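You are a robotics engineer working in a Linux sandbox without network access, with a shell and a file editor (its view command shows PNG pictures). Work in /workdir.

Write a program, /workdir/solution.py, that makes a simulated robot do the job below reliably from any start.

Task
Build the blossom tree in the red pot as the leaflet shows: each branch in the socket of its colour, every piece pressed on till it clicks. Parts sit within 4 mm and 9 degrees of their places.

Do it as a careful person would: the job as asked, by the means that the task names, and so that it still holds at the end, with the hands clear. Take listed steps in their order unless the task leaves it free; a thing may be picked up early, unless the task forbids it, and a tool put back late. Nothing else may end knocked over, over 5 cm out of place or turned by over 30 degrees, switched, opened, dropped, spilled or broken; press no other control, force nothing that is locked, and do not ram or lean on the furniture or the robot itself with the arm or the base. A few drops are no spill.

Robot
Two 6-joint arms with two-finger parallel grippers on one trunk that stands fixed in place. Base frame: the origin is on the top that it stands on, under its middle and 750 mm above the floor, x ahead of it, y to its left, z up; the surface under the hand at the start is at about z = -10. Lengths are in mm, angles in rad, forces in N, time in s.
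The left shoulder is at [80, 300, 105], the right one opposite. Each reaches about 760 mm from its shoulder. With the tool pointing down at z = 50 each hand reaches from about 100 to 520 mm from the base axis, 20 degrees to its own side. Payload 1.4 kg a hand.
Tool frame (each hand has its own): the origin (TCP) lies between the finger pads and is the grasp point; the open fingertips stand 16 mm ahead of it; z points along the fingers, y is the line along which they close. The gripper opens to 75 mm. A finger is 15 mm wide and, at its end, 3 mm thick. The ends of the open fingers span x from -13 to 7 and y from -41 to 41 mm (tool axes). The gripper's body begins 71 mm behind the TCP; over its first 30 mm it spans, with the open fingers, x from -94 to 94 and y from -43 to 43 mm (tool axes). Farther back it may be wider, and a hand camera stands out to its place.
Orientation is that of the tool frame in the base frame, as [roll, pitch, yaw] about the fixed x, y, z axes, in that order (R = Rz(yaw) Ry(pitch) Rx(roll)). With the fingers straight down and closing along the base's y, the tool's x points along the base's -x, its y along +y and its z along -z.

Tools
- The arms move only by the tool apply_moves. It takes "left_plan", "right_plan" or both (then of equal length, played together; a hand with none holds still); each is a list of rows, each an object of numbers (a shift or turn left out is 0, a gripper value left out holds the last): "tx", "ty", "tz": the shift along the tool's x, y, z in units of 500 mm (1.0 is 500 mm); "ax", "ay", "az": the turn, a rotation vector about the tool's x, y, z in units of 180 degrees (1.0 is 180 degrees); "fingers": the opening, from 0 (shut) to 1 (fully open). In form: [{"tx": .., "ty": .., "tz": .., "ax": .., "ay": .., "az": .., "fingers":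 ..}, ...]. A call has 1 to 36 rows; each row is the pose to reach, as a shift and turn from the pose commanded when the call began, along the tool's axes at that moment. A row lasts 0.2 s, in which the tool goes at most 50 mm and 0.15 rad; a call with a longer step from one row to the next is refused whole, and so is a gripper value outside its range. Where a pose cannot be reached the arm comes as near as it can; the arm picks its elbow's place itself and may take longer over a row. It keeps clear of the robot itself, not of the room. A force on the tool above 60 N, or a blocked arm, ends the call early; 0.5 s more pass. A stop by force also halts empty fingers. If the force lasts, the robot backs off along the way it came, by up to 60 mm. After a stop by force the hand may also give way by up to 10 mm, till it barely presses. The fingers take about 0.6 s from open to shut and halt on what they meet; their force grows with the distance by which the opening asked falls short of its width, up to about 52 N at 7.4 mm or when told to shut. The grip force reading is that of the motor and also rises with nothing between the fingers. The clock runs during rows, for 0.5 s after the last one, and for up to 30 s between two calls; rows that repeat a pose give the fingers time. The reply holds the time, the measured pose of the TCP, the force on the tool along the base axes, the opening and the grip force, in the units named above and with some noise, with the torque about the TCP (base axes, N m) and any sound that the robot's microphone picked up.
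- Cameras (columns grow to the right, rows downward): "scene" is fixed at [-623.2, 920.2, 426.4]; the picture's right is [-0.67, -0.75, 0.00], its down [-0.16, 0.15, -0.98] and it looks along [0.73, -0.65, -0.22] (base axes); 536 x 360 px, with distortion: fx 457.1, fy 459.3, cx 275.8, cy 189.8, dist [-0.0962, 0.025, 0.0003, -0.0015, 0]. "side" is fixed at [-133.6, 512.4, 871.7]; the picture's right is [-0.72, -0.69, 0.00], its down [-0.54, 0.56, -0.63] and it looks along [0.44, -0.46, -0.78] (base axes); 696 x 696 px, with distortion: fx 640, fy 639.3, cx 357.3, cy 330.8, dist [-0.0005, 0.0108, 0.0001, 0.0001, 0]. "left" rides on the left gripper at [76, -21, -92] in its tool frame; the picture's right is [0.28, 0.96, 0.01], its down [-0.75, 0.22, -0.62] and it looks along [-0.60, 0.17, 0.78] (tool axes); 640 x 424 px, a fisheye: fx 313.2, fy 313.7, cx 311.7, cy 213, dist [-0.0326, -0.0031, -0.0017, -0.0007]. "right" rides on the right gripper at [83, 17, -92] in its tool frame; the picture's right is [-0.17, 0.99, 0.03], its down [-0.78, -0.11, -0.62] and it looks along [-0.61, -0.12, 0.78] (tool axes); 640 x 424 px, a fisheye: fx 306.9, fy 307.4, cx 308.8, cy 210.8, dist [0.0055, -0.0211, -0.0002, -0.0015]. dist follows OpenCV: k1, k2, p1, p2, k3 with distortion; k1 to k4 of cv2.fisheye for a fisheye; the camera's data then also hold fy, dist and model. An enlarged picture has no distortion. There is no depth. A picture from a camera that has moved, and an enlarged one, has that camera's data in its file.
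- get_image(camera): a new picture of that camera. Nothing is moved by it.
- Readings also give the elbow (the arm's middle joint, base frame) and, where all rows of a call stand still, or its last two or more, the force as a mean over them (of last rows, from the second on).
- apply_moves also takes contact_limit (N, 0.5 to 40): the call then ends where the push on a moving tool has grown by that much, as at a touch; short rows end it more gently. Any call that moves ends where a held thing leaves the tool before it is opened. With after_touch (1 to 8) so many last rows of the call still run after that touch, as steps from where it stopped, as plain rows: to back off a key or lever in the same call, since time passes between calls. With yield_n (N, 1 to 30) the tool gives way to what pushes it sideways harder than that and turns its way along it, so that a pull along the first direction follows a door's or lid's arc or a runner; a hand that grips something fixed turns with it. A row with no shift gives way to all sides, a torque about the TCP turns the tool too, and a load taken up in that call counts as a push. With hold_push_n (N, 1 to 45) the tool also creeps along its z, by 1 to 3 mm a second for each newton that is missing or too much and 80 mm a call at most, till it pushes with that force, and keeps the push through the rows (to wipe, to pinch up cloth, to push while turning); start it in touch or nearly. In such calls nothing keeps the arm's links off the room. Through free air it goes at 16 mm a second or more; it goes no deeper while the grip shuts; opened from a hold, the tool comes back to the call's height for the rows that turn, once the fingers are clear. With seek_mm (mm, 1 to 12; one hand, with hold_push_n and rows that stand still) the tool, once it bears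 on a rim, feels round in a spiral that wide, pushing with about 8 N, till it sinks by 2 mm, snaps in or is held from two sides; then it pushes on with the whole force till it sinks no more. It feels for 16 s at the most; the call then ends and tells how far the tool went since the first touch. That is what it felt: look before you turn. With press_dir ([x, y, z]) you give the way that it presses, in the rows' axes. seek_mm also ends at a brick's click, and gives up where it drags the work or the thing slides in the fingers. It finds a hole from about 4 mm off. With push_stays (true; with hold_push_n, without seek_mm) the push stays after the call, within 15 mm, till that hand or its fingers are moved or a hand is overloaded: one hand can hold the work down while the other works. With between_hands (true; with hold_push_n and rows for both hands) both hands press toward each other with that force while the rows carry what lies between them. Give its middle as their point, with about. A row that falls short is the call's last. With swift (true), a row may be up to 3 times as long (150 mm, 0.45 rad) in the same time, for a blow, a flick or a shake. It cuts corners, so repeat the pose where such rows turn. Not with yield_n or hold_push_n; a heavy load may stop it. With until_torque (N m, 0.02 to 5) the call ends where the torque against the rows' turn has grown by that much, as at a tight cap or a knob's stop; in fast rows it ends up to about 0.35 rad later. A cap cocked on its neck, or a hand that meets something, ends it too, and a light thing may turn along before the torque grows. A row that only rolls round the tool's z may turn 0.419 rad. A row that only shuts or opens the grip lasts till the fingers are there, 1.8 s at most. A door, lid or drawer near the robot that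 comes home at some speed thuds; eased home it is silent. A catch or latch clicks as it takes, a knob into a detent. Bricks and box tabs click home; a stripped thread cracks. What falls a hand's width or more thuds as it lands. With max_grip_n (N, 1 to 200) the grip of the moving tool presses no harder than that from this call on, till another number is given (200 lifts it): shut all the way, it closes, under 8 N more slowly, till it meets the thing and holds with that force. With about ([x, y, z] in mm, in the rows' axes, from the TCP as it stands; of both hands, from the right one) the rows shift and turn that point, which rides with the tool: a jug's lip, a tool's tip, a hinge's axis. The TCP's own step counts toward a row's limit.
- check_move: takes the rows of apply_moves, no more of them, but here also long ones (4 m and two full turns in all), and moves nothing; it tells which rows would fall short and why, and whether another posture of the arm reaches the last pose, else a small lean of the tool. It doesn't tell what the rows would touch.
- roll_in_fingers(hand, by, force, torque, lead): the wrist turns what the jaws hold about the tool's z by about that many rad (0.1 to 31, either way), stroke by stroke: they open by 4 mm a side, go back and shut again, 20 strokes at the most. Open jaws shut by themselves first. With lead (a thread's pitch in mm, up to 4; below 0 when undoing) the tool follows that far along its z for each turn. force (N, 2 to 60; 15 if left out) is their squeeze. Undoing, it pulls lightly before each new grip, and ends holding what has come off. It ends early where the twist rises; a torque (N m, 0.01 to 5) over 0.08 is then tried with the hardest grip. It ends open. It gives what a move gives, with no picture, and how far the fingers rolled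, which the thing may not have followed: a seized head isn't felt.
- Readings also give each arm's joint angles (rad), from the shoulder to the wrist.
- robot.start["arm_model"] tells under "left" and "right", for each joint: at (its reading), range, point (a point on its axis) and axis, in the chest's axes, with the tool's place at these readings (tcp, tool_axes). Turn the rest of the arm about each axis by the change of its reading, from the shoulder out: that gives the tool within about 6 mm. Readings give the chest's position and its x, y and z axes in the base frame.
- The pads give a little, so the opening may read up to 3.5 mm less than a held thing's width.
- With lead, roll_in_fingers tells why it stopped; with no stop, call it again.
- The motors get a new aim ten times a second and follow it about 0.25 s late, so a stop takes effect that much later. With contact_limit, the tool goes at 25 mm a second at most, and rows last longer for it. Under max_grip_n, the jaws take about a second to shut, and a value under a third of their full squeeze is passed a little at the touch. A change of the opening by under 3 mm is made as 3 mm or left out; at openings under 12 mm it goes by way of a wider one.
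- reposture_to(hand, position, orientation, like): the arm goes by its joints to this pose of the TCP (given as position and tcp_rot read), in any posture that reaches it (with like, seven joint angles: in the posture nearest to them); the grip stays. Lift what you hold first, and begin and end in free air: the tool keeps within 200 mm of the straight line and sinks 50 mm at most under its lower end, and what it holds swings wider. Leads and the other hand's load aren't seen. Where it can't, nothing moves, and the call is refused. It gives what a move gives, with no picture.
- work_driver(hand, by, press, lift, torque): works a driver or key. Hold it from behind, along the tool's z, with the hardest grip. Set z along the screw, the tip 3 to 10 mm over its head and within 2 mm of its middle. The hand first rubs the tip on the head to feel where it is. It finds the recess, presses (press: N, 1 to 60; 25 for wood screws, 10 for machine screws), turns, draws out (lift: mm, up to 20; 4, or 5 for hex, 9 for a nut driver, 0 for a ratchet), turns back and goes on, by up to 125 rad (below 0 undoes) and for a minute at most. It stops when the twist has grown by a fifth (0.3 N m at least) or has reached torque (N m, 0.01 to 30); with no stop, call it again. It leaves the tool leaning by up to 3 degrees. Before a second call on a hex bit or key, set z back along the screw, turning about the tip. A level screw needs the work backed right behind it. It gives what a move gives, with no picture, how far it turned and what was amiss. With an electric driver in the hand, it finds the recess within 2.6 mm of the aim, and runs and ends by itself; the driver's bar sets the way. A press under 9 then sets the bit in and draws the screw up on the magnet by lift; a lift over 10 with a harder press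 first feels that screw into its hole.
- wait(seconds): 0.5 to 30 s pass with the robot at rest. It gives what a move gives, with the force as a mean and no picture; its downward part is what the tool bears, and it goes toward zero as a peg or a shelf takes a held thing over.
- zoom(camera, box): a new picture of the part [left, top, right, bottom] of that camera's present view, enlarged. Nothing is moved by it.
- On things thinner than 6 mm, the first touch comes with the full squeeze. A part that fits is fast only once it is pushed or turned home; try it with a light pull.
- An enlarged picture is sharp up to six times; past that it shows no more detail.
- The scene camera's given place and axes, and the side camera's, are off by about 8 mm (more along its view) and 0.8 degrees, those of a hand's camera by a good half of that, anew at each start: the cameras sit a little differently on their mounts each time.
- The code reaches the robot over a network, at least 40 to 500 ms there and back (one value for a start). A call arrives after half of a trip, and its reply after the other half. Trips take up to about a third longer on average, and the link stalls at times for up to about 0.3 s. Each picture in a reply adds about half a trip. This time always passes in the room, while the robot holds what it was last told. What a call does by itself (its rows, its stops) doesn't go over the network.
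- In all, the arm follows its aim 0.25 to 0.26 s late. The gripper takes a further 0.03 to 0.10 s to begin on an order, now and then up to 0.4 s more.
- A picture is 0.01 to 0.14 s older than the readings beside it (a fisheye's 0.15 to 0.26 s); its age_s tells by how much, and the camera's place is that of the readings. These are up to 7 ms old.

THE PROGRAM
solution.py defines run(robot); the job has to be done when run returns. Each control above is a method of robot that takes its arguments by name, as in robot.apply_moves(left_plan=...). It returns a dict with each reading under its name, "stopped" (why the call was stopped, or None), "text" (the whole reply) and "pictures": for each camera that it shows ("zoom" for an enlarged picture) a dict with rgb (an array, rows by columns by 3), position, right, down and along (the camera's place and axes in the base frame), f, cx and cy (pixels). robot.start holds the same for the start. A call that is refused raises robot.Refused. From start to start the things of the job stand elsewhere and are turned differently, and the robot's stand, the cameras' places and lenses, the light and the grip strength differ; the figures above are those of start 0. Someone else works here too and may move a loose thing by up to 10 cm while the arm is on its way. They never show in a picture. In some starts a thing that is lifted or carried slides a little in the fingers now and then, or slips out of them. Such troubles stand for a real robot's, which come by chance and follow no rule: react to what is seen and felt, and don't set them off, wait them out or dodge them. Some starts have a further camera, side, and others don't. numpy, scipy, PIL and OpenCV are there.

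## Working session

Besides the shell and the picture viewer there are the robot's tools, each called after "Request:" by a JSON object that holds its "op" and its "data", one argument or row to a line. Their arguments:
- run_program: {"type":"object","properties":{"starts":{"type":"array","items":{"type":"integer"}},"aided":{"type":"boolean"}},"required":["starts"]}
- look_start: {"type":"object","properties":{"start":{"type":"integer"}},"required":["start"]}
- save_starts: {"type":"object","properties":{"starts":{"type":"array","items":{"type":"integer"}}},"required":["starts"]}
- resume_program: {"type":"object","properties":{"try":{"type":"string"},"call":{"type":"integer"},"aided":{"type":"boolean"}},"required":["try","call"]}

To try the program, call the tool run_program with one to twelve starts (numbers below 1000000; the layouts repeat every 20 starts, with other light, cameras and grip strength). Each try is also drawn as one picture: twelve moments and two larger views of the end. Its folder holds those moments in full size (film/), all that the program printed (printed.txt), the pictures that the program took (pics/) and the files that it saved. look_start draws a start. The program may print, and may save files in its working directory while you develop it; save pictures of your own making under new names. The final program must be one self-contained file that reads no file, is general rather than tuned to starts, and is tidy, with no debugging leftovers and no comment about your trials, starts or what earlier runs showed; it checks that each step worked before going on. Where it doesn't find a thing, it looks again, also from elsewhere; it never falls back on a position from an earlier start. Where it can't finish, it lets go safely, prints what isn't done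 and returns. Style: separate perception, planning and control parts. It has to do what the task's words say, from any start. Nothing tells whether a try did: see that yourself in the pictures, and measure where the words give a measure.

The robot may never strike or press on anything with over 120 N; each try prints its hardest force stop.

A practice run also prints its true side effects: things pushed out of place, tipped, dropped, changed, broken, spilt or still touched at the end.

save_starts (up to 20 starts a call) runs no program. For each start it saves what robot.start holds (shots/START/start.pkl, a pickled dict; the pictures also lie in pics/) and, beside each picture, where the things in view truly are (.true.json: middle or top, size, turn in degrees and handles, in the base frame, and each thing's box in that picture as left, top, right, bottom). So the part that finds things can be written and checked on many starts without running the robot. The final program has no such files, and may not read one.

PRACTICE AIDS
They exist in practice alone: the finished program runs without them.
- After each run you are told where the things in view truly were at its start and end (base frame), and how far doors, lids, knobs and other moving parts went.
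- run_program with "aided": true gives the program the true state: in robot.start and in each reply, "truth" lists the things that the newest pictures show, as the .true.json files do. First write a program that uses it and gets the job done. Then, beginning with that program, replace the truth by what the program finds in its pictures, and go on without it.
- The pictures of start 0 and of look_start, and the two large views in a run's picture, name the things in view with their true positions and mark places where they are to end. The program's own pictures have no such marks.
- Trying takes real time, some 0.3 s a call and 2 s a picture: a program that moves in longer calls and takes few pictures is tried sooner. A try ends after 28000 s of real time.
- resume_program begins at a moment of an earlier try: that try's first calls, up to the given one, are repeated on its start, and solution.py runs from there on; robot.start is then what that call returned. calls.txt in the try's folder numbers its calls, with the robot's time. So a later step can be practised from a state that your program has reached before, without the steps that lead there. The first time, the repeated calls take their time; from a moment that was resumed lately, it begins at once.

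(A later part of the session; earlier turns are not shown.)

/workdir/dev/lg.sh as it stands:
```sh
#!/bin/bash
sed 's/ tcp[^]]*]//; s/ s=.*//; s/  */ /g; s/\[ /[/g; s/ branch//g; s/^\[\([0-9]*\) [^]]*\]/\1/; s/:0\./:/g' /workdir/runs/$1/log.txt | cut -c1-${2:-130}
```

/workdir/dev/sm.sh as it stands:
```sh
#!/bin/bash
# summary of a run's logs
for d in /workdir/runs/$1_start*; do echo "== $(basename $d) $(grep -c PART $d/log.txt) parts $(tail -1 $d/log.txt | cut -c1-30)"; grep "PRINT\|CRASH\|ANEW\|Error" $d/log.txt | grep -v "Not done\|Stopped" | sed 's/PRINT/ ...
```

Request:
{"op": "run_program", "data": {
  "starts": [0,1,2,3,4,5,6,7,8,10,11,15]
}}

```text
start 0: the program ran to its end; ended at 180 s after 82 calls; force stops 0; side effects: none; picture: runs/039_start0/film.png
truly, at the start (base frame, mm): tree trunk middle [414.0, 143.0, 73.0], turned -88.0 degrees; red banded branch middle [276.0, 419.0, 30.0], turned -60.0 degrees; blue banded branch middle [373.0, 289.0, 30.0], turned 67.0 degrees; white banded branch middle [369.0, 429.0, 30.0], turned -136.0 degrees; green banded branch middle [280.0, 294.0, 30.0], turned 140.0 degrees; yellow blossom middle [305.0, -120.0, 11.0], turned -82.0 degrees; yellow blossom middle [405.0, -253.0, 11.0], turned -94.0 degrees; yellow blossom middle [298.0, -240.0, 11.0], turned -99.0 degrees; yellow blossom middle [371.0, -357.0, 11.0], turned -71.0 degrees; green leaf sprig middle [280.0, -304.0, 11.0], turned -97.0 degrees; yellow blossom middle [414.0, -118.0, 11.0], turned -102.0 degrees; yellow blossom middle [305.0, -185.0, 11.0], turned -88.0 degrees; green leaf sprig middle [330.0, -307.0, 11.0], turned -79.0 degrees; yellow blossom middle [342.0, -247.0, 11.0], turned -94.0 degrees; yellow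 blossom middle [426.0, -294.0, 11.0], turned -78.0 degrees; green leaf sprig middle [352.0, -183.0, 11.0], turned -91.0 degrees
truly, at the end (base frame, mm): tree trunk middle [415.0, 143.0, 73.0], turned -88.0 degrees; red banded branch middle [276.0, 419.0, 30.0], turned -60.0 degrees; blue banded branch middle [373.0, 289.0, 30.0], turned 67.0 degrees; white banded branch middle [369.0, 429.0, 30.0], turned -136.0 degrees; green banded branch middle [280.0, 294.0, 30.0], turned 140.0 degrees; yellow blossom middle [305.0, -120.0, 11.0], turned -82.0 degrees; yellow blossom middle [405.0, -253.0, 11.0], turned -94.0 degrees; yellow blossom middle [298.0, -240.0, 11.0], turned -99.0 degrees; yellow blossom middle [371.0, -357.0, 11.0], turned -71.0 degrees; green leaf sprig middle [280.0, -304.0, 11.0], turned -97.0 degrees; yellow blossom middle [414.0, -118.0, 11.0], turned -102.0 degrees; yellow blossom middle [305.0, -185.0, 11.0], turned -88.0 degrees; green leaf sprig middle [330.0, -307.0, 11.0], turned -79.0 degrees; yellow blossom middle [342.0, -247.0, 11.0], turned -94.0 degrees; yellow blossom middle [426.0, -294.0, 11.0], turned -78.0 degrees; green leaf sprig middle [352.0, -183.0, 11.0], turned -91.0 degrees

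start 1: the program ran to its end; ended at 1072 s after 503 calls; force stops 0; side effects: none; picture: runs/039_start1/film.png
truly, at the start (base frame, mm): tree trunk middle [419.0, 71.0, 82.0], turned -96.0 degrees; red banded branch middle [317.0, 362.0, 39.0], turned -68.0 degrees; blue banded branch middle [397.0, 221.0, 39.0], turned 59.0 degrees; white banded branch middle [411.0, 360.0, 39.0], turned -144.0 degrees; green banded branch middle [304.0, 238.0, 39.0], turned 132.0 degrees; yellow blossom middle [358.0, -258.0, 20.0], turned -97.0 degrees; yellow blossom middle [234.0, -361.0, 20.0], turned -104.0 degrees; yellow blossom middle [234.0, -314.0, 20.0], turned -82.0 degrees; yellow blossom middle [302.0, -423.0, 20.0], turned -78.0 degrees; green leaf sprig middle [345.0, -387.0, 20.0], turned -104.0 degrees; yellow blossom middle [300.0, -309.0, 20.0], turned -108.0 degrees; yellow blossom middle [250.0, -420.0, 20.0], turned -96.0 degrees; green leaf sprig middle [262.0, -236.0, 20.0], turned -106.0 degrees; yellow blossom middle [383.0, -212.0, 20.0], turned -82.0 degrees; yellow blossom middle [357.0, -321.0, 20.0], turned -111.0 degrees; green leaf sprig middle [309.0, -259.0, 20.0], turned -101.0 degrees
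truly, at the end (base frame, mm): tree trunk middle [294.0, 58.0, 103.0], turned -97.0 degrees; red banded branch middle [243.0, -7.0, 102.0], turned -99.0 degrees; blue banded branch middle [265.0, 132.0, 111.0], turned -97.0 degrees; white banded branch middle [338.0, 4.0, 127.0], turned -98.0 degrees; green banded branch middle [347.0, 100.0, 137.0], turned -97.0 degrees; yellow blossom middle [358.0, -258.0, 20.0], turned -97.0 degrees; yellow blossom middle [265.0, -23.0, 138.0], turned 15.0 degrees; yellow blossom middle [212.0, -319.0, 9.0], turned -101.0 degrees; yellow blossom middle [302.0, -423.0, 20.0], turned -78.0 degrees; green leaf sprig middle [161.0, 123.0, 10.0], turned 66.0 degrees; yellow blossom middle [300.0, -309.0, 20.0], turned -108.0 degrees; yellow blossom middle [213.0, -50.0, 132.0], turned -14.0 degrees; green leaf sprig middle [220.0, 8.0, 126.0], turned -14.0 degrees; yellow blossom middle [383.0, -212.0, 20.0], turned -82.0 degrees; yellow blossom middle [357.0, -321.0, 20.0], turned -111.0 degrees; green leaf sprig middle [266.0, -282.0, 20.0], turned -12.0 degrees

start 2: the program ran to its end; ended at 1690 s after 749 calls; force stops 0; side effects: none; picture: runs/039_start2/film.png
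truly, at the start (base frame, mm): tree trunk middle [390.0, 158.0, 73.0], turned -84.0 degrees; red banded branch middle [236.0, 427.0, 33.0], turned -56.0 degrees; blue banded branch middle [335.0, 304.0, 33.0], turned 71.0 degrees; white banded branch middle [322.0, 442.0, 33.0], turned -132.0 degrees; green banded branch middle [248.0, 302.0, 33.0], turned 144.0 degrees; yellow blossom middle [360.0, -236.0, 15.0], turned -92.0 degrees; yellow blossom middle [293.0, -287.0, 15.0], turned -82.0 degrees; yellow blossom middle [352.0, -168.0, 15.0], turned -71.0 degrees; yellow blossom middle [414.0, -216.0, 15.0], turned -100.0 degrees; green leaf sprig middle [378.0, -325.0, 15.0], turned -85.0 degrees; yellow blossom middle [302.0, -179.0, 15.0], turned -83.0 degrees; yellow blossom middle [304.0, -232.0, 15.0], turned -77.0 degrees; green leaf sprig middle [288.0, -129.0, 15.0], turned -77.0 degrees; yellow blossom middle [413.0, -169.0, 15.0], turned -91.0 degrees; yellow blossom middle [414.0, -296.0, 15.0], turned -73.0 degrees; green leaf sprig middle [300.0, -352.0, 15.0], turned -74.0 degrees
truly, at the end (base frame, mm): tree trunk middle [276.0, 149.0, 93.0], turned -90.0 degrees; red banded branch middle [236.0, 83.0, 91.0], turned -91.0 degrees; blue banded branch middle [240.0, 214.0, 100.0], turned -90.0 degrees; white banded branch middle [323.0, 104.0, 115.0], turned -91.0 degrees; green banded branch middle [320.0, 193.0, 124.0], turned -90.0 degrees; yellow blossom middle [360.0, -236.0, 15.0], turned -92.0 degrees; yellow blossom middle [258.0, 70.0, 125.0], turned -8.0 degrees; yellow blossom middle [303.0, 212.0, 159.0], turned -29.0 degrees; yellow blossom middle [268.0, 126.0, 159.0], turned 7.0 degrees; green leaf sprig middle [306.0,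 83.0, 138.0], turned -6.0 degrees; yellow blossom middle [340.0, 121.0, 149.0], turned -7.0 degrees; yellow blossom middle [213.0, 39.0, 120.0], turned -10.0 degrees; green leaf sprig middle [263.0, 226.0, 123.0], turned -76.0 degrees; yellow blossom middle [349.0, 222.0, 153.0], turned -56.0 degrees; yellow blossom middle [355.0, 74.0, 144.0], turned -10.0 degrees; green leaf sprig middle [213.0, 94.0, 114.0], turned -11.0 degrees

start 3: the program ran to its end; ended at 923 s after 416 calls; force stops 0; side effects: none; picture: runs/039_start3/film.png
truly, at the start (base frame, mm): tree trunk middle [403.0, 156.0, 78.0], turned -85.0 degrees; red banded branch middle [253.0, 427.0, 37.0], turned -57.0 degrees; blue banded branch middle [352.0, 302.0, 37.0], turned 70.0 degrees; white banded branch middle [341.0, 441.0, 37.0], turned -133.0 degrees; green banded branch middle [263.0, 302.0, 37.0], turned 143.0 degrees; yellow blossom middle [299.0, -133.0, 19.0], turned -85.0 degrees; yellow blossom middle [424.0, -170.0, 19.0], turned -76.0 degrees; yellow blossom middle [363.0, -187.0, 19.0], turned -93.0 degrees; yellow blossom middle [373.0, -352.0, 19.0], turned -76.0 degrees; green leaf sprig middle [344.0, -122.0, 19.0], turned -95.0 degrees; yellow blossom middle [313.0, -177.0, 19.0], turned -94.0 degrees; yellow blossom middle [362.0, -242.0, 19.0], turned -96.0 degrees; green leaf sprig middle [303.0, -338.0, 19.0], turned -92.0 degrees; yellow blossom middle [393.0, -134.0, 19.0], turned -74.0 degrees; yellow blossom middle [416.0, -303.0, 19.0], turned -101.0 degrees; green leaf sprig middle [313.0, -233.0, 19.0], turned -81.0 degrees
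truly, at the end (base frame, mm): tree trunk middle [289.0, 128.0, 98.0], turned -93.0 degrees; red banded branch middle [245.0, 62.0, 96.0], turned -94.0 degrees; blue banded branch middle [256.0, 195.0, 106.0], turned -93.0 degrees; white banded branch middle [334.0, 79.0, 121.0], turned -94.0 degrees; green banded branch middle [336.0, 171.0, 130.0], turned -93.0 degrees; yellow blossom middle [299.0, -133.0, 19.0], turned -85.0 degrees; yellow blossom middle [424.0, -170.0, 19.0], turned -76.0 degrees; yellow blossom middle [363.0, -187.0, 19.0], turned -93.0 degrees; yellow blossom middle [267.0, 48.0, 131.0], turned -14.0 degrees; green leaf sprig middle [344.0, -122.0, 19.0], turned -95.0 degrees; yellow blossom middle [313.0, -177.0, 19.0], turned -94.0 degrees; yellow blossom middle [362.0, -242.0, 19.0], turned -96.0 degrees; green leaf sprig middle [222.0, 74.0, 120.0], turned -86.0 degrees; yellow blossom middle [393.0, -134.0, 19.0], turned -74.0 degrees; yellow blossom middle [416.0, -303.0, 19.0], turned -101.0 degrees; green leaf sprig middle [313.0, -233.0, 19.0], turned -81.0 degrees

start 4: the program ran to its end; ended at 2014 s after 886 calls; force stops 0; side effects: none; picture: runs/039_start4/film.png
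truly, at the start (base frame, mm): tree trunk middle [394.0, 94.0, 78.0], turned -93.0 degrees; red banded branch middle [283.0, 383.0, 37.0], turned -65.0 degrees; blue banded branch middle [363.0, 246.0, 37.0], turned 62.0 degrees; white banded branch middle [371.0, 385.0, 37.0], turned -141.0 degrees; green banded branch middle [275.0, 258.0, 37.0], turned 135.0 degrees; yellow blossom middle [261.0, -168.0, 19.0], turned -104.0 degrees; yellow blossom middle [245.0, -283.0, 19.0], turned -93.0 degrees; yellow blossom middle [295.0, -339.0, 19.0], turned -93.0 degrees; yellow blossom middle [300.0, -387.0, 19.0], turned -87.0 degrees; green leaf sprig middle [228.0, -396.0, 19.0], turned -103.0 degrees; yellow blossom middle [367.0, -226.0, 19.0], turned -76.0 degrees; yellow blossom middle [352.0, -282.0, 19.0], turned -93.0 degrees; green leaf sprig middle [257.0, -238.0, 19.0], turned -88.0 degrees; yellow blossom middle [302.0, -296.0, 19.0], turned -91.0 degrees; yellow blossom middle [335.0, -355.0, 19.0], turned -82.0 degrees; green leaf sprig middle [249.0, -328.0, 19.0], turned -82.0 degrees
truly, at the end (base frame, mm): tree trunk middle [272.0, 87.0, 98.0], turned -91.0 degrees; red banded branch middle [231.0, 20.0, 96.0], turned -92.0 degrees; blue banded branch middle [238.0, 153.0, 106.0], turned -91.0 degrees; white banded branch middle [319.0, 40.0, 121.0], turned -92.0 degrees; green banded branch middle [318.0, 131.0, 130.0], turned -91.0 degrees; yellow blossom middle [301.0, 150.0, 165.0], turned 2.0 degrees; yellow blossom middle [253.0, 8.0, 131.0], turned 22.0 degrees; yellow blossom middle [207.0, -23.0, 125.0], turned 22.0 degrees; yellow blossom middle [214.0, 143.0, 140.0], turned 0.0 degrees; green leaf sprig middle [208.0, 32.0,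 120.0], turned 22.0 degrees; yellow blossom middle [264.0, 63.0, 165.0], turned 4.0 degrees; yellow blossom middle [351.0, 10.0, 150.0], turned -37.0 degrees; green leaf sprig middle [302.0, 20.0, 144.0], turned -7.0 degrees; yellow blossom middle [218.0, 196.0, 135.0], turned -60.0 degrees; yellow blossom middle [337.0, 58.0, 155.0], turned -8.0 degrees; green leaf sprig middle [261.0, 166.0, 129.0], turned -60.0 degrees

start 5: the program ran to its end; ended at 323 s after 144 calls; force stops 0; side effects: bt blue was dropped, not set down; picture: runs/039_start5/film.png
truly, at the start (base frame, mm): tree trunk middle [344.0, 76.0, 78.0], turned -92.0 degrees; red banded branch middle [220.0, 358.0, 34.0], turned -64.0 degrees; blue banded branch middle [312.0, 224.0, 34.0], turned 63.0 degrees; white banded branch middle [316.0, 363.0, 34.0], turned -140.0 degrees; green banded branch middle [217.0, 234.0, 34.0], turned 136.0 degrees; yellow blossom middle [215.0, -177.0, 14.0], turned -107.0 degrees; yellow blossom middle [186.0, -374.0, 14.0], turned -85.0 degrees; yellow blossom middle [211.0, -311.0, 14.0], turned -88.0 degrees; yellow blossom middle [276.0, -419.0, 14.0], turned -76.0 degrees; green leaf sprig middle [295.0, -345.0, 14.0], turned -101.0 degrees; yellow blossom middle [270.0, -191.0, 14.0], turned -85.0 degrees; yellow blossom middle [243.0, -385.0, 14.0], turned -90.0 degrees; green leaf sprig middle [268.0, -300.0, 14.0], turned -98.0 degrees; yellow blossom middle [333.0, -194.0, 14.0], turned -90.0 degrees; yellow blossom middle [208.0, -417.0, 14.0], turned -81.0 degrees; green leaf sprig middle [208.0, -255.0, 14.0], turned -96.0 degrees
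truly, at the end (base frame, mm): tree trunk middle [208.0, 70.0, 100.0], turned -92.0 degrees; red banded branch middle [220.0, 358.0, 34.0], turned -64.0 degrees; blue banded branch middle [155.0, 174.0, 26.0], turned -84.0 degrees; white banded branch middle [316.0, 363.0, 34.0], turned -140.0 degrees; green banded branch middle [217.0, 234.0, 34.0], turned 136.0 degrees; yellow blossom middle [215.0, -177.0, 14.0], turned -107.0 degrees; yellow blossom middle [186.0, -374.0, 14.0], turned -85.0 degrees; yellow blossom middle [211.0, -311.0, 14.0], turned -88.0 degrees; yellow blossom middle [276.0, -419.0, 14.0], turned -76.0 degrees; green leaf sprig middle [295.0, -345.0, 14.0], turned -101.0 degrees; yellow blossom middle [270.0, -191.0, 14.0], turned -85.0 degrees; yellow blossom middle [243.0, -385.0, 14.0], turned -90.0 degrees; green leaf sprig middle [268.0, -300.0, 14.0], turned -98.0 degrees; yellow blossom middle [333.0, -194.0, 14.0], turned -90.0 degrees; yellow blossom middle [208.0, -417.0, 14.0], turned -81.0 degrees; green leaf sprig middle [208.0, -255.0, 14.0], turned -96.0 degrees

start 6: the program ran to its end; ended at 1079 s after 469 calls; force stops 0; side effects: none; picture: runs/039_start6/film.png
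truly, at the start (base frame, mm): tree trunk middle [402.0, 22.0, 86.0], turned -103.0 degrees; red banded branch middle [339.0, 324.0, 42.0], turned -75.0 degrees; blue banded branch middle [402.0, 173.0, 42.0], turned 52.0 degrees; white banded branch middle [434.0, 309.0, 41.0], turned -151.0 degrees; green banded branch middle [310.0, 202.0, 41.0], turned 125.0 degrees; yellow blossom middle [181.0, -340.0, 22.0], turned -114.0 degrees; yellow blossom middle [181.0, -390.0, 22.0], turned -84.0 degrees; yellow blossom middle [270.0, -281.0, 22.0], turned -90.0 degrees; yellow blossom middle [224.0, -437.0, 22.0], turned -110.0 degrees; green leaf sprig middle [282.0, -360.0, 22.0], turned -122.0 degrees; yellow blossom middle [210.0, -261.0, 22.0], turned -96.0 degrees; yellow blossom middle [152.0, -445.0, 22.0], turned -102.0 degrees; green leaf sprig middle [242.0, -328.0, 22.0], turned -99.0 degrees; yellow blossom middle [333.0, -233.0, 22.0], turned -123.0 degrees; yellow blossom middle [281.0, -416.0, 22.0], turned -118.0 degrees; green leaf sprig middle [262.0, -233.0, 22.0], turned -106.0 degrees
truly, at the end (base frame, mm): tree trunk middle [283.0, 41.0, 108.0], turned -110.0 degrees; red banded branch middle [217.0, -12.0, 106.0], turned -111.0 degrees; blue banded branch middle [271.0, 122.0, 116.0], turned -110.0 degrees; white banded branch middle [313.0, -24.0, 132.0], turned -111.0 degrees; green banded branch middle [345.0, 70.0, 143.0], turned -110.0 degrees; yellow blossom middle [181.0, -340.0, 22.0], turned -114.0 degrees; yellow blossom middle [234.0, -33.0, 143.0], turned 77.0 degrees; yellow blossom middle [270.0, -281.0, 22.0], turned -90.0 degrees; yellow blossom middle [224.0, -437.0, 22.0], turned -110.0 degrees; green leaf sprig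 middle [282.0, -360.0, 22.0], turned -122.0 degrees; yellow blossom middle [210.0, -261.0, 22.0], turned -96.0 degrees; yellow blossom middle [152.0, -445.0, 22.0], turned -100.0 degrees; green leaf sprig middle [196.0, 8.0, 131.0], turned 32.0 degrees; yellow blossom middle [333.0, -233.0, 22.0], turned -123.0 degrees; yellow blossom middle [281.0, -416.0, 22.0], turned -118.0 degrees; green leaf sprig middle [262.0, -233.0, 22.0], turned -106.0 degrees

start 7: the program ran to its end; ended at 1034 s after 436 calls; force stops 0; side effects: none; picture: runs/039_start7/film.png
truly, at the start (base frame, mm): tree trunk middle [417.0, 42.0, 88.0], turned -101.0 degrees; red banded branch middle [338.0, 340.0, 42.0], turned -73.0 degrees; blue banded branch middle [409.0, 192.0, 42.0], turned 54.0 degrees; white banded branch middle [436.0, 329.0, 42.0], turned -149.0 degrees; green banded branch middle [315.0, 218.0, 42.0], turned 127.0 degrees; yellow blossom middle [235.0, -190.0, 22.0], turned -100.0 degrees; yellow blossom middle [213.0, -370.0, 22.0], turned -113.0 degrees; yellow blossom middle [271.0, -266.0, 22.0], turned -108.0 degrees; yellow blossom middle [347.0, -266.0, 22.0], turned -88.0 degrees; green leaf sprig middle [285.0, -215.0, 22.0], turned -93.0 degrees; yellow blossom middle [219.0, -265.0, 22.0], turned -96.0 degrees; yellow blossom middle [345.0, -326.0, 22.0], turned -93.0 degrees; green leaf sprig middle [258.0, -443.0, 22.0], turned -104.0 degrees; yellow blossom middle [341.0, -215.0, 22.0], turned -116.0 degrees; yellow blossom middle [198.0, -315.0, 22.0], turned -92.0 degrees; green leaf sprig middle [308.0, -375.0, 22.0], turned -98.0 degrees
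truly, at the end (base frame, mm): tree trunk middle [281.0, 35.0, 110.0], turned -100.0 degrees; red banded branch middle [224.0, -31.0, 108.0], turned -101.0 degrees; blue banded branch middle [254.0, 114.0, 118.0], turned -100.0 degrees; white banded branch middle [324.0, -25.0, 135.0], turned -101.0 degrees; green banded branch middle [338.0, 75.0, 145.0], turned -100.0 degrees; yellow blossom middle [235.0, -190.0, 22.0], turned -100.0 degrees; yellow blossom middle [213.0, -370.0, 22.0], turned -113.0 degrees; yellow blossom middle [271.0, -266.0, 22.0], turned -108.0 degrees; yellow blossom middle [246.0, -49.0, 147.0], turned -20.0 degrees; green leaf sprig middle [285.0, -215.0, 22.0], turned -93.0 degrees; yellow blossom middle [219.0, -265.0, 22.0], turned -96.0 degrees; yellow blossom middle [345.0, -326.0, 22.0], turned -93.0 degrees; green leaf sprig middle [258.0, -443.0, 22.0], turned -104.0 degrees; yellow blossom middle [341.0, -215.0, 22.0], turned -116.0 degrees; yellow blossom middle [198.0, -315.0, 22.0], turned -92.0 degrees; green leaf sprig middle [200.0, -14.0, 134.0], turned -93.0 degrees

start 8: the program ran to its end; ended at 1723 s after 758 calls; force stops 0; side effects: none; picture: runs/039_start8/film.png
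truly, at the start (base frame, mm): tree trunk middle [378.0, 207.0, 76.0], turned -78.0 degrees; red banded branch middle [196.0, 457.0, 35.0], turned -50.0 degrees; blue banded branch middle [309.0, 346.0, 35.0], turned 77.0 degrees; white banded branch middle [280.0, 482.0, 35.0], turned -126.0 degrees; green banded branch middle [221.0, 334.0, 35.0], turned 150.0 degrees; yellow blossom middle [341.0, -196.0, 17.0], turned -81.0 degrees; yellow blossom middle [347.0, -256.0, 17.0], turned -75.0 degrees; yellow blossom middle [374.0, -135.0, 17.0], turned -78.0 degrees; yellow blossom middle [406.0, -301.0, 17.0], turned -64.0 degrees; green leaf sprig middle [447.0, -180.0, 17.0], turned -88.0 degrees; yellow blossom middle [396.0, -191.0, 17.0], turned -88.0 degrees; yellow blossom middle [361.0, -304.0, 17.0], turned -74.0 degrees; green leaf sprig middle [333.0, -148.0, 17.0], turned -84.0 degrees; yellow blossom middle [425.0, -64.0, 17.0], turned -78.0 degrees; yellow blossom middle [448.0, -242.0, 17.0], turned -85.0 degrees; green leaf sprig middle [310.0, -104.0, 17.0], turned -85.0 degrees
truly, at the end (base frame, mm): tree trunk middle [266.0, 156.0, 95.0], turned -90.0 degrees; red banded branch middle [226.0, 90.0, 94.0], turned -92.0 degrees; blue banded branch middle [231.0, 222.0, 103.0], turned -90.0 degrees; white banded branch middle [313.0, 109.0, 118.0], turned -92.0 degrees; green banded branch middle [311.0, 201.0, 127.0], turned -90.0 degrees; yellow blossom middle [208.0, 211.0, 137.0], turned 14.0 degrees; yellow blossom middle [202.0, 46.0, 122.0], turned -11.0 degrees; yellow blossom middle [341.0, 229.0, 156.0], turned -29.0 degrees; yellow blossom middle [330.0, 127.0, 152.0], turned -11.0 degrees; green leaf sprig middle [296.0,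 89.0, 141.0], turned -83.0 degrees; yellow blossom middle [258.0, 133.0, 162.0], turned 7.0 degrees; yellow blossom middle [248.0, 77.0, 128.0], turned -11.0 degrees; green leaf sprig middle [202.0, 101.0, 117.0], turned -8.0 degrees; yellow blossom middle [294.0, 220.0, 162.0], turned -104.0 degrees; yellow blossom middle [255.0, 178.0, 173.0], turned 7.0 degrees; green leaf sprig middle [254.0, 234.0, 126.0], turned -59.0 degrees

start 10: the program ran to its end; ended at 1611 s after 716 calls; force stops 0; side effects: none; picture: runs/039_start10/film.png
truly, at the start (base frame, mm): tree trunk middle [413.0, 132.0, 84.0], turned -91.0 degrees; red banded branch middle [288.0, 414.0, 39.0], turned -63.0 degrees; blue banded branch middle [381.0, 279.0, 39.0], turned 64.0 degrees; white banded branch middle [384.0, 419.0, 39.0], turned -139.0 degrees; green banded branch middle [285.0, 289.0, 39.0], turned 137.0 degrees; yellow blossom middle [280.0, -143.0, 19.0], turned -82.0 degrees; yellow blossom middle [256.0, -305.0, 19.0], turned -96.0 degrees; yellow blossom middle [344.0, -195.0, 19.0], turned -90.0 degrees; yellow blossom middle [335.0, -378.0, 19.0], turned -92.0 degrees; green leaf sprig middle [388.0, -243.0, 19.0], turned -77.0 degrees; yellow blossom middle [283.0, -190.0, 19.0], turned -92.0 degrees; yellow blossom middle [253.0, -367.0, 19.0], turned -76.0 degrees; green leaf sprig middle [318.0, -251.0, 19.0], turned -79.0 degrees; yellow blossom middle [401.0, -135.0, 19.0], turned -82.0 degrees; yellow blossom middle [272.0, -258.0, 19.0], turned -92.0 degrees; green leaf sprig middle [395.0, -302.0, 19.0], turned -94.0 degrees
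truly, at the end (base frame, mm): tree trunk middle [297.0, 105.0, 105.0], turned -82.0 degrees; red banded branch middle [264.0, 26.0, 104.0], turned -83.0 degrees; blue banded branch middle [248.0, 170.0, 114.0], turned -82.0 degrees; white banded branch middle [355.0, 62.0, 130.0], turned -83.0 degrees; green banded branch middle [338.0, 160.0, 140.0], turned -82.0 degrees; yellow blossom middle [219.0, 213.0, 145.0], turned -50.0 degrees; yellow blossom middle [245.0, -25.0, 135.0], turned -74.0 degrees; yellow blossom middle [395.0, 35.0, 162.0], turned 1.0 degrees; yellow blossom middle [292.0, 78.0, 178.0], turned -15.0 degrees; green leaf sprig middle [271.0, 187.0, 139.0], turned 21.0 degrees; yellow blossom middle [317.0, 178.0, 178.0], turned -22.0 degrees; yellow blossom middle [290.0, 16.0, 141.0], turned 73.0 degrees; green leaf sprig middle [237.0, 35.0, 129.0], turned 0.0 degrees; yellow blossom middle [371.0, 84.0, 168.0], turned 1.0 degrees; yellow blossom middle [366.0, 195.0, 172.0], turned -47.0 degrees; green leaf sprig middle [361.0, 143.0, 166.0], turned 87.0 degrees

start 11: the program ran to its end; ended at 583 s after 229 calls; force stops 0; side effects: none; picture: runs/039_start11/film.png
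truly, at the start (base frame, mm): tree trunk middle [364.0, 218.0, 81.0], turned -76.0 degrees; red banded branch middle [167.0, 456.0, 37.0], turned -47.0 degrees; blue banded branch middle [292.0, 351.0, 37.0], turned 80.0 degrees; white banded branch middle [258.0, 486.0, 37.0], turned -123.0 degrees; green banded branch middle [198.0, 335.0, 37.0], turned 153.0 degrees; yellow blossom middle [312.0, -63.0, 17.0], turned -80.0 degrees; yellow blossom middle [403.0, -170.0, 17.0], turned -82.0 degrees; yellow blossom middle [372.0, -111.0, 17.0], turned -70.0 degrees; yellow blossom middle [408.0, -291.0, 17.0], turned -79.0 degrees; green leaf sprig middle [333.0, -188.0, 17.0], turned -76.0 degrees; yellow blossom middle [337.0, -237.0, 17.0], turned -82.0 degrees; yellow blossom middle [348.0, -307.0, 17.0], turned -95.0 degrees; green leaf sprig middle [330.0, -136.0, 17.0], turned -89.0 degrees; yellow blossom middle [451.0, -149.0, 17.0], turned -68.0 degrees; yellow blossom middle [427.0, -51.0, 17.0], turned -56.0 degrees; green leaf sprig middle [443.0, -210.0, 17.0], turned -74.0 degrees
truly, at the end (base frame, mm): tree trunk middle [268.0, 226.0, 103.0], turned -97.0 degrees; red banded branch middle [216.0, 160.0, 101.0], turned -99.0 degrees; blue banded branch middle [239.0, 302.0, 111.0], turned -97.0 degrees; white banded branch middle [258.0, 486.0, 37.0], turned -123.0 degrees; green banded branch middle [285.0, 185.0, 51.0], turned 54.0 degrees; yellow blossom middle [312.0, -63.0, 17.0], turned -80.0 degrees; yellow blossom middle [403.0, -170.0, 17.0], turned -82.0 degrees; yellow blossom middle [372.0, -111.0, 17.0], turned -70.0 degrees; yellow blossom middle [408.0, -291.0, 17.0], turned -79.0 degrees; green leaf sprig middle [333.0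, -188.0, 17.0], turned -76.0 degrees; yellow blossom middle [337.0, -237.0, 17.0], turned -82.0 degrees; yellow blossom middle [348.0, -307.0, 17.0], turned -95.0 degrees; green leaf sprig middle [330.0, -136.0, 17.0], turned -89.0 degrees; yellow blossom middle [451.0, -149.0, 17.0], turned -68.0 degrees; yellow blossom middle [427.0, -51.0, 17.0], turned -56.0 degrees; green leaf sprig middle [443.0, -210.0, 17.0], turned -74.0 degrees

start 15: the program ran to its end; ended at 548 s after 219 calls; force stops 0; side effects: none; picture: runs/039_start15/film.png
truly, at the start (base frame, mm): tree trunk middle [379.0, 181.0, 81.0], turned -82.0 degrees; red banded branch middle [211.0, 441.0, 39.0], turned -54.0 degrees; blue banded branch middle [320.0, 323.0, 39.0], turned 73.0 degrees; white banded branch middle [300.0, 461.0, 39.0], turned -130.0 degrees; green banded branch middle [229.0, 317.0, 38.0], turned 146.0 degrees; yellow blossom middle [419.0, -145.0, 20.0], turned -84.0 degrees; yellow blossom middle [410.0, -100.0, 20.0], turned -90.0 degrees; yellow blossom middle [420.0, -195.0, 20.0], turned -79.0 degrees; yellow blossom middle [367.0, -152.0, 20.0], turned -78.0 degrees; green leaf sprig middle [316.0, -318.0, 20.0], turned -97.0 degrees; yellow blossom middle [299.0, -156.0, 20.0], turned -84.0 degrees; yellow blossom middle [348.0, -205.0, 20.0], turned -66.0 degrees; green leaf sprig middle [374.0, -306.0, 20.0], turned -66.0 degrees; yellow blossom middle [301.0, -230.0, 20.0], turned -86.0 degrees; yellow blossom middle [431.0, -258.0, 20.0], turned -86.0 degrees; green leaf sprig middle [324.0, -272.0, 20.0], turned -78.0 degrees
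truly, at the end (base frame, mm): tree trunk middle [253.0, 167.0, 101.0], turned -92.0 degrees; red banded branch middle [211.0, 99.0, 99.0], turned -91.0 degrees; blue banded branch middle [219.0, 236.0, 109.0], turned -92.0 degrees; white banded branch middle [299.0, 459.0, 37.0], turned -129.0 degrees; green banded branch middle [268.0, 437.0, 25.0], turned 173.0 degrees; yellow blossom middle [419.0, -145.0, 20.0], turned -84.0 degrees; yellow blossom middle [410.0, -100.0, 20.0], turned -90.0 degrees; yellow blossom middle [420.0, -195.0, 20.0], turned -79.0 degrees; yellow blossom middle [367.0, -152.0, 20.0], turned -78.0 degrees; green leaf sprig middle [316.0, -318.0, 20.0], turned -97.0 degrees; yellow blossom middle [299.0, -156.0, 20.0], turned -84.0 degrees; yellow blossom middle [348.0, -205.0, 20.0], turned -66.0 degrees; green leaf sprig middle [374.0, -306.0, 20.0], turned -66.0 degrees; yellow blossom middle [301.0, -230.0, 20.0], turned -86.0 degrees; yellow blossom middle [431.0, -258.0, 20.0], turned -86.0 degrees; green leaf sprig middle [324.0, -272.0, 20.0], turned -78.0 degrees
```

```bash
cd /workdir/dev; ./sm.sh 039 150 10
```

```text
== 039_start0 1 parts [82 180s 187] end
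80 ANEW aim [-0.42  0.33 -0.24  1.29 -0.27  0.98] at [-0.41  0.33 -0.24  1.29 -0.27  0.98]
81  trunk: stopped in row 6 (left hand): the held thing left the tool; the commanded pose is now the measured one
81  trunk: the trunk was dropped
81  trunk: the trunk was dropped
81  trunk: the trunk was dropped
== 039_start1 9 parts [503 1072s 1081] end
147  red: the red cannot be placed as it is held
273  white: the white did not click
293  white: the white did not click
324 ANEW aim [ 0.41 -0.26  0.79  0.89 -0.38  1.03] at [ 0.41 -0.24  0.83  0.85 -0.38  1.03]
325  sprig on the red (right): stopped in row 2 (right hand): the held thing left the tool; the commanded pose is now the measured one
359 ANEW aim [-0.17 -0.37  0.94  0.82 -0.35  0.93] at [-0.17 -0.37  0.94  0.81 -0.34  0.93]
360  blossom on the red (left): stopped in row 1 (right hand): the held thing left the tool; the commanded pose is now the measured one
374  blossom on the red (left): there is too little room to grip the blossom
384 ANEW aim [ 0.88  0.08  0.03  1.1   0.04 -0.04] at [ 0.87  0.08  0.03  1.09  0.04 -0.04]
385  blossom on the red (left): stopped in row 34 (right hand): the held thing left the tool; the commanded pose is now the measured one
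== 039_start10 19 parts [716 1611s 1671] end
202 ANEW aim [-0.69  0.18 -0.03  1.46  0.53 -1.46] at [-0.64  0.16 -0.01  1.42  0.57 -1.41]
261 ANEW aim [ 0.23 -0.22  0.77  0.61 -0.16  0.36] at [ 0.23 -0.19  0.81  0.56 -0.17  0.37]
262  sprig on the red (right): stopped in row 1 (right hand): the held thing left the tool; the commanded pose is now the measured one
297 ANEW aim [-0.18 -0.33  0.82  0.9  -0.42  1.17] at [-0.17 -0.31  0.87  0.84 -0.42  1.17]
298  blossom on the red (left): stopped in row 1 (right hand): the held thing left the tool; the commanded pose is now the measured one
498 ANEW aim [ 0.51 -0.1   0.7   0.54 -0.45  0.76] at [ 0.52 -0.06  0.75  0.46 -0.45  0.77]
499  blossom on the white (tip): stopped in row 1 (right hand): the held thing left the tool; the commanded pose is now the measured one
653 ANEW aim [-0.25 -0.28  0.88  0.36 -0.09  0.11] at [-0.25 -0.25  0.92  0.3  -0.09  0.11]
654  blossom on the trunk (right): stopped in row 1 (right hand): the held thing left the tool; the commanded pose is now the measured one
687 ANEW aim [-0.01 -0.32  0.91  0.38 -0.13  0.16] at [-0.01 -0.28  0.96  0.3  -0.12  0.16]
== 039_start11 4 parts [229 582s 709] end
196 ANEW aim [ 0.06 -0.16  0.22  1.57 -0.24 -1.57] at [ 0.05 -0.16  0.26  1.53 -0.24 -1.58]
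204  green: the green or its seat is not where it should be
224  green: the green is not where it was
226  green: the green is not where it was
228  green: the green is not where it was
== 039_start15 4 parts [219 548s 654] end
202  green: the green or its seat is not where it should be
214  green: the green is not where it was
216  green: the green is not where it was
218  green: the green is not where it was
== 039_start2 19 parts [749 1690s 1696] end
263 ANEW aim [-0.23 -0.29  0.84  0.61  0.07 -0.18] at [-0.23 -0.26  0.89  0.52  0.07 -0.19]
264  sprig on the red (right): stopped in row 1 (right hand): the held thing left the tool; the commanded pose is now the measured one
325 ANEW aim [ 0.27 -0.08  0.65  0.77 -0.1   0.36] at [ 0.27 -0.05  0.68  0.72 -0.1   0.36]
326  blossom on the red (tip): stopped in row 1 (right hand): the held thing left the tool; the commanded pose is now the measured one
356 ANEW aim [-1.14  0.72 -0.43  1.    0.32 -1.03] at [-1.16  0.72 -0.36  0.93  0.33 -1.03]
357  sprig on the blue (right): stopped in row 1 (left hand): the held thing left the tool; the commanded pose is now the measured one
422 ANEW aim [-1.05  0.72 -0.45  0.89  0.25 -0.7 ] at [-1.05  0.73 -0.39  0.83  0.25 -0.7 ]
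423  blossom on the blue (tip): stopped in row 1 (left hand): the held thing left the tool; the commanded pose is now the measured one
455 ANEW aim [-0.05  0.    0.6   0.56 -0.11  0.21] at [-0.05  0.03  0.62  0.5  -0.11  0.2 ]
456  sprig on the white (right): stopped in row 1 (right hand): the held thing left the tool; the commanded pose is now the measured one
== 039_start3 8 parts [416 922s 914] end
261 ANEW aim [ 1.12  0.28 -0.16  1.04  0.01  0.18] at [ 1.08  0.26 -0.17  1.05  0.01  0.14]
262  sprig on the red (right): stopped in row 30 (right hand): the held thing left the tool; the commanded pose is now the measured one
291 ANEW aim [-0.17  0.05  0.62  0.51  0.04 -0.07] at [-0.17  0.05  0.62  0.51  0.04 -0.06]
292  blossom on the red (left): stopped in row 1 (right hand): the held thing left the tool; the commanded pose is now the measured one
311 ANEW aim [-0.17  0.02  0.57  0.59  0.03 -0.06] at [-0.17  0.05  0.6   0.53  0.04 -0.06]
312  blossom on the red (left): stopped in row 1 (right hand): the held thing left the tool; the commanded pose is now the measured one
341 ANEW aim [ 0.05  0.04  0.63  0.52 -0.1   0.24] at [ 0.05  0.04  0.63  0.52 -0.1   0.24]
342  blossom on the red (tip): stopped in row 1 (right hand): the held thing left the tool; the commanded pose is now the measured one
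361 ANEW aim [ 0.05  0.04  0.63  0.53 -0.13  0.29] at [ 0.06  0.04  0.64  0.52 -0.13  0.29]
362  blossom on the red (tip): stopped in row 1 (right hand): the held thing left the tool; the commanded pose is now the measured one
== 039_start4 19 parts [886 2014s 1917] end
216  green: the green did not click
290 ANEW aim [-0.49 -0.34  0.81  0.9  -0.18  0.6 ] at [-0.49 -0.31  0.86  0.82 -0.18  0.6 ]
291  sprig on the red (right): stopped in row 1 (right hand): the held thing left the tool; the commanded pose is now the measured one
323 ANEW aim [-0.04 -0.42  0.97  0.79  0.34 -0.89] at [-0.04 -0.42  0.96  0.79  0.34 -0.89]
324  blossom on the red (left): stopped in row 1 (right hand): the held thing left the tool; the commanded pose is now the measured one
343 ANEW aim [ 0.25 -0.36  0.92  0.87 -0.41  1.15] at [ 0.26 -0.36  0.92  0.87 -0.41  1.15]
344  blossom on the red (left): stopped in row 1 (right hand): the held thing left the tool; the commanded pose is now the measured one
393 ANEW aim [-0.15 -0.12  0.66  0.87 -0.21  0.78] at [-0.15 -0.1   0.7   0.82 -0.2   0.78]
394  blossom on the red (tip): stopped in row 2 (right hand): the held thing left the tool; the commanded pose is now the measured one
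455 ANEW aim [-0.34 -0.41  0.96  0.43  0.01 -0.04] at [-0.34 -0.38  1.01  0.36  0.01 -0.05]
== 039_start5 2 parts [144 323s 417] end
127  blue: the blue does not go on
129  blue: the blue cannot be placed as it is held
130  blue: the blue cannot be placed as it is held
131 ANEW aim [-0.91 -0.44  0.26  1.54 -0.03  0.28] at [-0.92 -0.45  0.28  1.53 -0.03  0.27]
133 ANEW aim [-0.91 -0.39  0.06  1.68 -0.03  0.28] at [-0.92 -0.45  0.28  1.53 -0.03  0.27]
134  blue: the arm fell short
135 ANEW aim [-0.91 -0.41  0.17  1.61 -0.03  0.28] at [-0.92 -0.45  0.28  1.53 -0.03  0.27]
137 ANEW aim [-0.91 -0.39  0.06  1.69 -0.03  0.28] at [-0.92 -0.45  0.28  1.53 -0.03  0.27]
141 ANEW aim [-0.91 -0.38  0.06  1.69 -0.03  0.28] at [-0.92 -0.45  0.28  1.53 -0.03  0.28]
== 039_start6 8 parts [469 1079s 1061] end
272  white: the white did not click
304 ANEW aim [ 0.01 -0.47  0.9   0.92 -0.4   1.03] at [ 0.01 -0.44  0.96  0.84 -0.4   1.04]
305  sprig on the red (right): stopped in row 1 (right hand): the held thing left the tool; the commanded pose is now the measured one
357 ANEW aim [-0.4  -0.41  0.94  1.12 -0.47  1.74] at [-0.4  -0.41  0.93  1.13 -0.47  1.73]
358  blossom on the red (left): stopped in row 1 (right hand): the held thing left the tool; the commanded pose is now the measured one
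404 ANEW aim [-1.18 -0.41  0.93  0.98  0.4  -1.35] at [-1.19 -0.4   0.92  0.98  0.41 -1.35]
405  blossom on the red (tip): stopped in row 1 (right hand): the held thing left the tool; the commanded pose is now the measured one
425 ANEW aim [-1.19 -0.41  0.92  0.98  0.41 -1.39] at [-1.19 -0.41  0.92  0.99  0.41 -1.39]
426  blossom on the red (tip): stopped in row 1 (right hand): the held thing left the tool; the commanded pose is now the measured one
445 ANEW aim [-1.18 -0.39  0.92  0.98  0.41 -1.39] at [-1.18 -0.4   0.92  0.98  0.41 -1.38]
== 039_start7 7 parts [436 1034s 1070] end
254  white: the white did not click
285 ANEW aim [-0.3  -0.07  0.59  0.91  0.23 -1.08] at [-0.3  -0.04  0.63  0.86  0.22 -1.07]
286  sprig on the red (right): stopped in row 1 (right hand): the held thing left the tool; the commanded pose is now the measured one
360  blossom on the red (left): the blossom on the red (left) did not click
386  blossom on the red (left): the blossom on the red (left) did not click
409  blossom on the red (left): the blossom on the red (left) did not click
435  blossom on the red (left): the blossom on the red (left) did not click
== 039_start8 19 parts [758 1722s 1689] end
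252 ANEW aim [ 0.61  0.04  0.6   0.6  -0.34  0.76] at [ 0.62  0.05  0.6   0.6  -0.34  0.77]
253  sprig on the red (right): stopped in row 1 (right hand): the held thing left the tool; the commanded pose is now the measured one
417 ANEW aim [-0.94  0.7  -0.41  0.96  0.35 -0.97] at [-0.94  0.71 -0.35  0.9   0.36 -0.96]
418  blossom on the blue (tip): stopped in row 1 (left hand): the held thing left the tool; the commanded pose is now the measured one
480 ANEW aim [-0.04 -0.05  0.71  0.3   0.11 -0.19] at [-0.03 -0.02  0.74  0.23  0.11 -0.19]
481  blossom on the white (left): stopped in row 1 (right hand): the held thing left the tool; the commanded pose is now the measured one
565 ANEW aim [-0.84  0.78 -0.46  0.83  0.28 -0.66] at [-0.85  0.77 -0.44  0.82  0.28 -0.67]
566  blossom on the green (left): stopped in row 1 (left hand): the held thing left the tool; the commanded pose is now the measured one
587 ANEW aim [-0.85  0.78 -0.44  0.82  0.28 -0.66] at [-0.85  0.78 -0.44  0.82  0.28 -0.66]
588  blossom on the green (left): stopped in row 1 (left hand): the held thing left the tool; the commanded pose is now the measured one
```

```bash
cd /workdir/dev; ./lg.sh 039_start2 170 | awk '$1>=238 && $1<=330' | cut -c1-170
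```

```text
238 line e[0.3 0.4 -1.9] l F[0 0 -1] op17.1 g0 off[0. 0. -0. 0. 0. -0.]
240 see 239 left white:94 pot:99 trunk:78 red:79 blue:79 green:82 
240 see 240 right white:87 pot:84 trunk:83 red:84 blue:91 green:90 
240 watch off[-0.1 0.5 1.6 -0.2 -0.3 0.1]
240 release DONE off[-0.1 0.5 1.6 -0.2 -0.3 0.1] clicked=False local[20.9 -19.2 60.8 -0.2 -0.3 -43.4]
242 choose_press left
244 line e[0.5 2.5 -1.2] l F[1 -2 0] op0.0 g41 off[-0.1 0.5 1.6 -0.2 -0.3 0.1]
245 see 245 left white:93 pot:99 trunk:79 red:87 blue:71 green:84 
245 watch off[-0.1 0.5 1.6 -0.2 -0.2 0.1]
246 line e[0.7 1.3 -1.3] l F[0 1 2] op0.0 g42 off[-0.1 0.5 1.6 -0.2 -0.2 0.1]
247 line e[-0.2 1.5 -0.5] l F[0 1 0] op0.0 g43 off[-0.1 0.5 1.6 -0.2 -0.2 0.1]
248 line e[-0.7 0.2 0.7] l F[-2 3 -2] op0.0 g43 off[-0.1 0.5 1.6 -0.2 -0.2 0.1]
249 line e[-0.2 -0.6 2.1] l F[2 -2 5] op0.0 g42 off[-0.1 0.5 1.6 -0.2 -0.2 0.1]
250 push [-0. 1. 12.] 0.0 off[-0.1 0.5 1.6 -0.2 -0.2 0.1]
251 REPLY {'heard': 'snap'}
251 push [-2. 0. 19.] 0.0 off[-0.1 0.5 1.6 -0.2 -0.2 0.1]
252 push [-3. 1. 0.] 0.0 off[-0.1 0.5 1.6 -0.2 -0.2 0.1]
253 line e[0.6 0.3 0.2] l F[-2 0 -1] op0.0 g42 off[-0.1 0.5 1.6 -0.2 -0.2 0.1]
254 line e[0.8 1.8 -0.3] l F[-1 1 -2] op0.0 g42 off[-0.1 0.5 1.6 -0.2 -0.2 0.1]
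255 see 255 left white:92 pot:99 trunk:79 red:82 blue:68 green:86 
255 watch off[-0.4 0.2 0.9 -0.3 -0.1 0.3]
255 push_home DONE off[-0.4 0.2 0.9 -0.3 -0.1 0.3] clicked=True local[20.5 -19.3 60.1 -0.3 -0.1 -43.2]
255 CHECKPOINT 5 255
255 PART 5 sprig on the red (right)
255 best_flower right 0.68 [289. -354. 16.]
258 locate 258 right loc sprig:99
259 line e[-0.9 0.2 -1.1] r F[1 -1 1] op41.6 g0 
260 locate 260 right loc sprig:99
261 line e[-0.4 -0.8 0.6] r F[0 0 1] op41.6 g0 
262 grip r F[3 0 1] op23.8 g11 
263 REPLY {'stopped': 'stopped in row 1 (right hand): the held thing left the tool; the commanded pose is now the measured one', 'stopped in row 1 (right hand)': 'the hel
263 ANEW aim [-0.23 -0.29 0.84 0.61 0.07 -0.18] at [-0.23 -0.26 0.89 0.52 0.07 -0.19]
264 TROUBLE in line stopped in row 1 (right hand): the held thing left the tool; the commanded pose is now the measured one
264 TROUBLE in pick stopped in row 1 (right hand): the held thing left the tool; the commanded pose is now the measured one
264 TROUBLE in advance stopped in row 1 (right hand): the held thing left the tool; the commanded pose is now the measured one
264 PRINT sprig on the red (right): stopped in row 1 (right hand): the held thing left the tool; the commanded pose is now the measured one
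265 line e[-2.4 0.3 -1.7] r F[0 0 -1] op24.1 g4 
266 locate 266 right loc sprig:95
269 see 269 left pot:89 trunk:86 red:92 blue:92 white:96 green:90 
269 turn_seat right 0.76
272 bring DONE off[-0.2 -1.3 17.8 -0.1 -0.2 -0.2] clicked=False local[6.5 -0.1 22.8 179.7 -24.3 179.9]
274 see 273 right sprig:88 pot:78 trunk:89 red:83 blue:83 white:82 
274 see 274 left sprig:90 pot:95 red:82 
274 watch off[1. -0.3 17.5 -0.1 0. -0.3]
275 line e[0.1 0.3 0.4] r F[0 2 1] op24.1 g4 off[0.2 0.1 12.7 0.1 0. -0.1]
277 see 276 right sprig:87 pot:73 trunk:84 red:81 blue:87 white:84 
277 see 277 left sprig:89 pot:88 red:82 
277 watch off[0.2 0.2 12.5 0.1 0. -0.1]
278 feel_down r F[-1 -5 -2] op26.2 g16 off[0.1 0.2 3.2 0.1 0.1 0. ]
279 line e[0.1 0.5 2.6] r F[0 1 1] op26.2 g16 off[0.4 0.2 3.1 0.1 0. 0. ]
280 push [0. 0. 5.] 26.2 off[-0.6 -0.6 -0. -0.1 0.3 -0.1]
281 REPLY {'heard': 'snap'}
281 push [-0. -2. 5.] 26.2 off[-0.9 -0.8 -1.1 -0.2 0.5 0.2]
282 push [1. 2. 0.] 26.2 off[-0.2 -0.5 0.2 -0.2 0.1 0. ]
282 insert DONE off[-0.2 -0.5 0.2 -0.2 0.1 0. ] clicked=True local[6.2 -0.2 23.2 179.9 -24.6 179.7]
283 grip r F[1 2 1] op42.3 g0 off[0. 0. -0. -0. 0. 0.]
284 line e[0.3 -1.2 1.7] r F[0 0 -2] op42.3 g0 off[0. 0. -0. -0. 0. 0.]
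286 see 285 right sprig:96 pot:78 trunk:74 red:77 blue:75 white:64 
286 see 286 left sprig:91 pot:83 red:74 
286 watch off[0.1 -0. 0.2 -0.2 -0.3 -0.7]
286 release DONE off[0.1 -0. 0.2 -0.2 -0.3 -0.7] clicked=True local[47.2 -26. 31. -0.2 -0.3 179.3]
286 CHECKPOINT 6 286
286 PART 6 blossom on the red (left)
286 best_flower right 0.68 [281. -290. 16.]
289 locate 289 right loc blossom:98
291 line e[1.5 0.4 -0.3] r F[0 -1 -1] op42.3 g0 
292 locate 292 right loc blossom:99
293 line e[0.2 -0.7 0.1] r F[0 -1 1] op42.3 g0 
294 grip r F[0 0 2] op24.1 g3 
295 line e[-0.1 -0.2 -1. ] r F[0 1 -2] op23.8 g3 
296 locate 296 right loc blossom:98
296 pick DONE clicked=False local[8.4 -0. 21.1 -155.2 -6.6 104.4]
296 turn_seat right 0.75
298 bring DONE off[-1.6 1.3 18.2 -0. 0.2 -0.5] clicked=False local[8.4 -0. 21.1 -155.2 -6.6 104.4]
300 see 299 right blossom:94 pot:94 trunk:69 red:79 blue:89 white:88 green:81 sprig:91 
300 see 300 left blossom:70 trunk:91 red:90 white:90 sprig:92 
300 watch off[-2. 0.6 18. -0.6 0.5 -1.2]
301 line e[-0.6 0.9 2.6] r F[0 0 0] op24.1 g4 off[1.1 -0.4 14.9 -0.4 -0.1 0.1]
303 see 302 right blossom:91 pot:91 trunk:66 red:79 blue:86 white:86 green:88 sprig:94 
303 see 303 left blossom:86 trunk:97 red:88 white:87 sprig:93 
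303 watch off[0.9 -0. 15.2 -0.4 -0.2 0.1]
304 line e[0.6 1.5 0.1] r F[0 -1 -1] op24.1 g4 off[0.6 -1.7 11.4 -0.3 -0.2 0.1]
305 line e[0.5 1.3 0.2] r F[0 0 0] op24.1 g3 off[0.6 -1.4 11.5 -0.2 -0.2 0.2]
306 line e[0.6 0.8 -0.2] r F[1 2 1] op24.1 g3 off[0.1 -1.1 11.1 -0.1 -0.1 0.2]
307 line e[0.5 0.3 -0.1] r F[0 0 0] op24.1 g4 off[-0.1 -0.6 11.2 -0. -0.1 -0.1]
308 feel_down r F[-1 -2 -1] op26.2 g16 off[-0.3 -0.4 2.1 0.1 -0.1 -0. ]
309 line e[0.7 0.1 1.1] r F[2 2 2] op26.2 g16 off[-0.4 -0.7 1.6 -0.4 -0.1 -0.2]
310 push [0. -0. 2.] 26.2 off[-0.8 -0. 0.4 -0.2 0.2 -0.2]
311 REPLY {'heard': 'snap'}
311 push [1. 4. 7.] 26.2 off[-1. 0.5 -0.9 0.2 0.3 -0.2]
312 push [1. 3. 0.] 26.2 off[-0.7 -0.4 0.5 -0.1 0.4 -0.3]
312 insert DONE off[-0.7 -0.4 0.5 -0.1 0.4 -0.3] clicked=True local[8.2 -0.1 21.5 -155.6 -7. 104.8]
313 grip r F[1 1 0] op42.3 g0 off[0. -0. -0. 0. 0. 0.]
314 line e[-1.1 -1.5 -1.3] r F[-1 -1 -1] op42.3 g0 off[0. -0. -0. 0. 0. 0.]
316 see 315 right blossom:96 pot:80 trunk:75 red:72 blue:80 white:84 green:68 sprig:91 
316 see 316 left blossom:93 pot:1.00 trunk:94 red:78 white:89 sprig:91 
316 watch off[-0. -0.1 0. -0.3 0.2 -0.2]
316 release DONE off[-0. -0.1 0. -0.3 0.2 -0.2] clicked=True local[46.3 25. 42.2 -0.3 0.2 -105.2]
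316 CHECKPOINT 7 316
316 PART 7 blossom on the red (tip)
316 best_flower right 0.70 [291. -232. 16.]
319 locate 319 right loc blossom:99
321 line e[1.3 1. 0.3] r F[-1 1 4] op42.3 g0 
322 locate 322 right loc blossom:98
323 line e[1. 0.7 -0.4] r F[-3 -1 0] op42.3 g0 
324 grip r F[-3 -1 -1] op23.8 g6 
325 REPLY {'stopped': 'stopped in row 1 (right hand): the held thing left the tool; the commanded pose is now the measured one', 'stopped in row 1 (right hand)': 'the hel
325 ANEW aim [0.27 -0.08 0.65 0.77 -0.1 0.36] at [0.27 -0.05 0.68 0.72 -0.1 0.36]
326 TROUBLE in line stopped in row 1 (right hand): the held thing left the tool; the commanded pose is now the measured one
326 TROUBLE in pick stopped in row 1 (right hand): the held thing left the tool; the commanded pose is now the measured one
326 TROUBLE in advance stopped in row 1 (right hand): the held thing left the tool; the commanded pose is now the measured one
326 PRINT blossom on the red (tip): stopped in row 1 (right hand): the held thing left the tool; the commanded pose is now the measured one
327 line e[-1.5 -0.7 -0.7] r F[0 0 -1] op23.4 g4 
328 locate 328 right loc blossom:97
```

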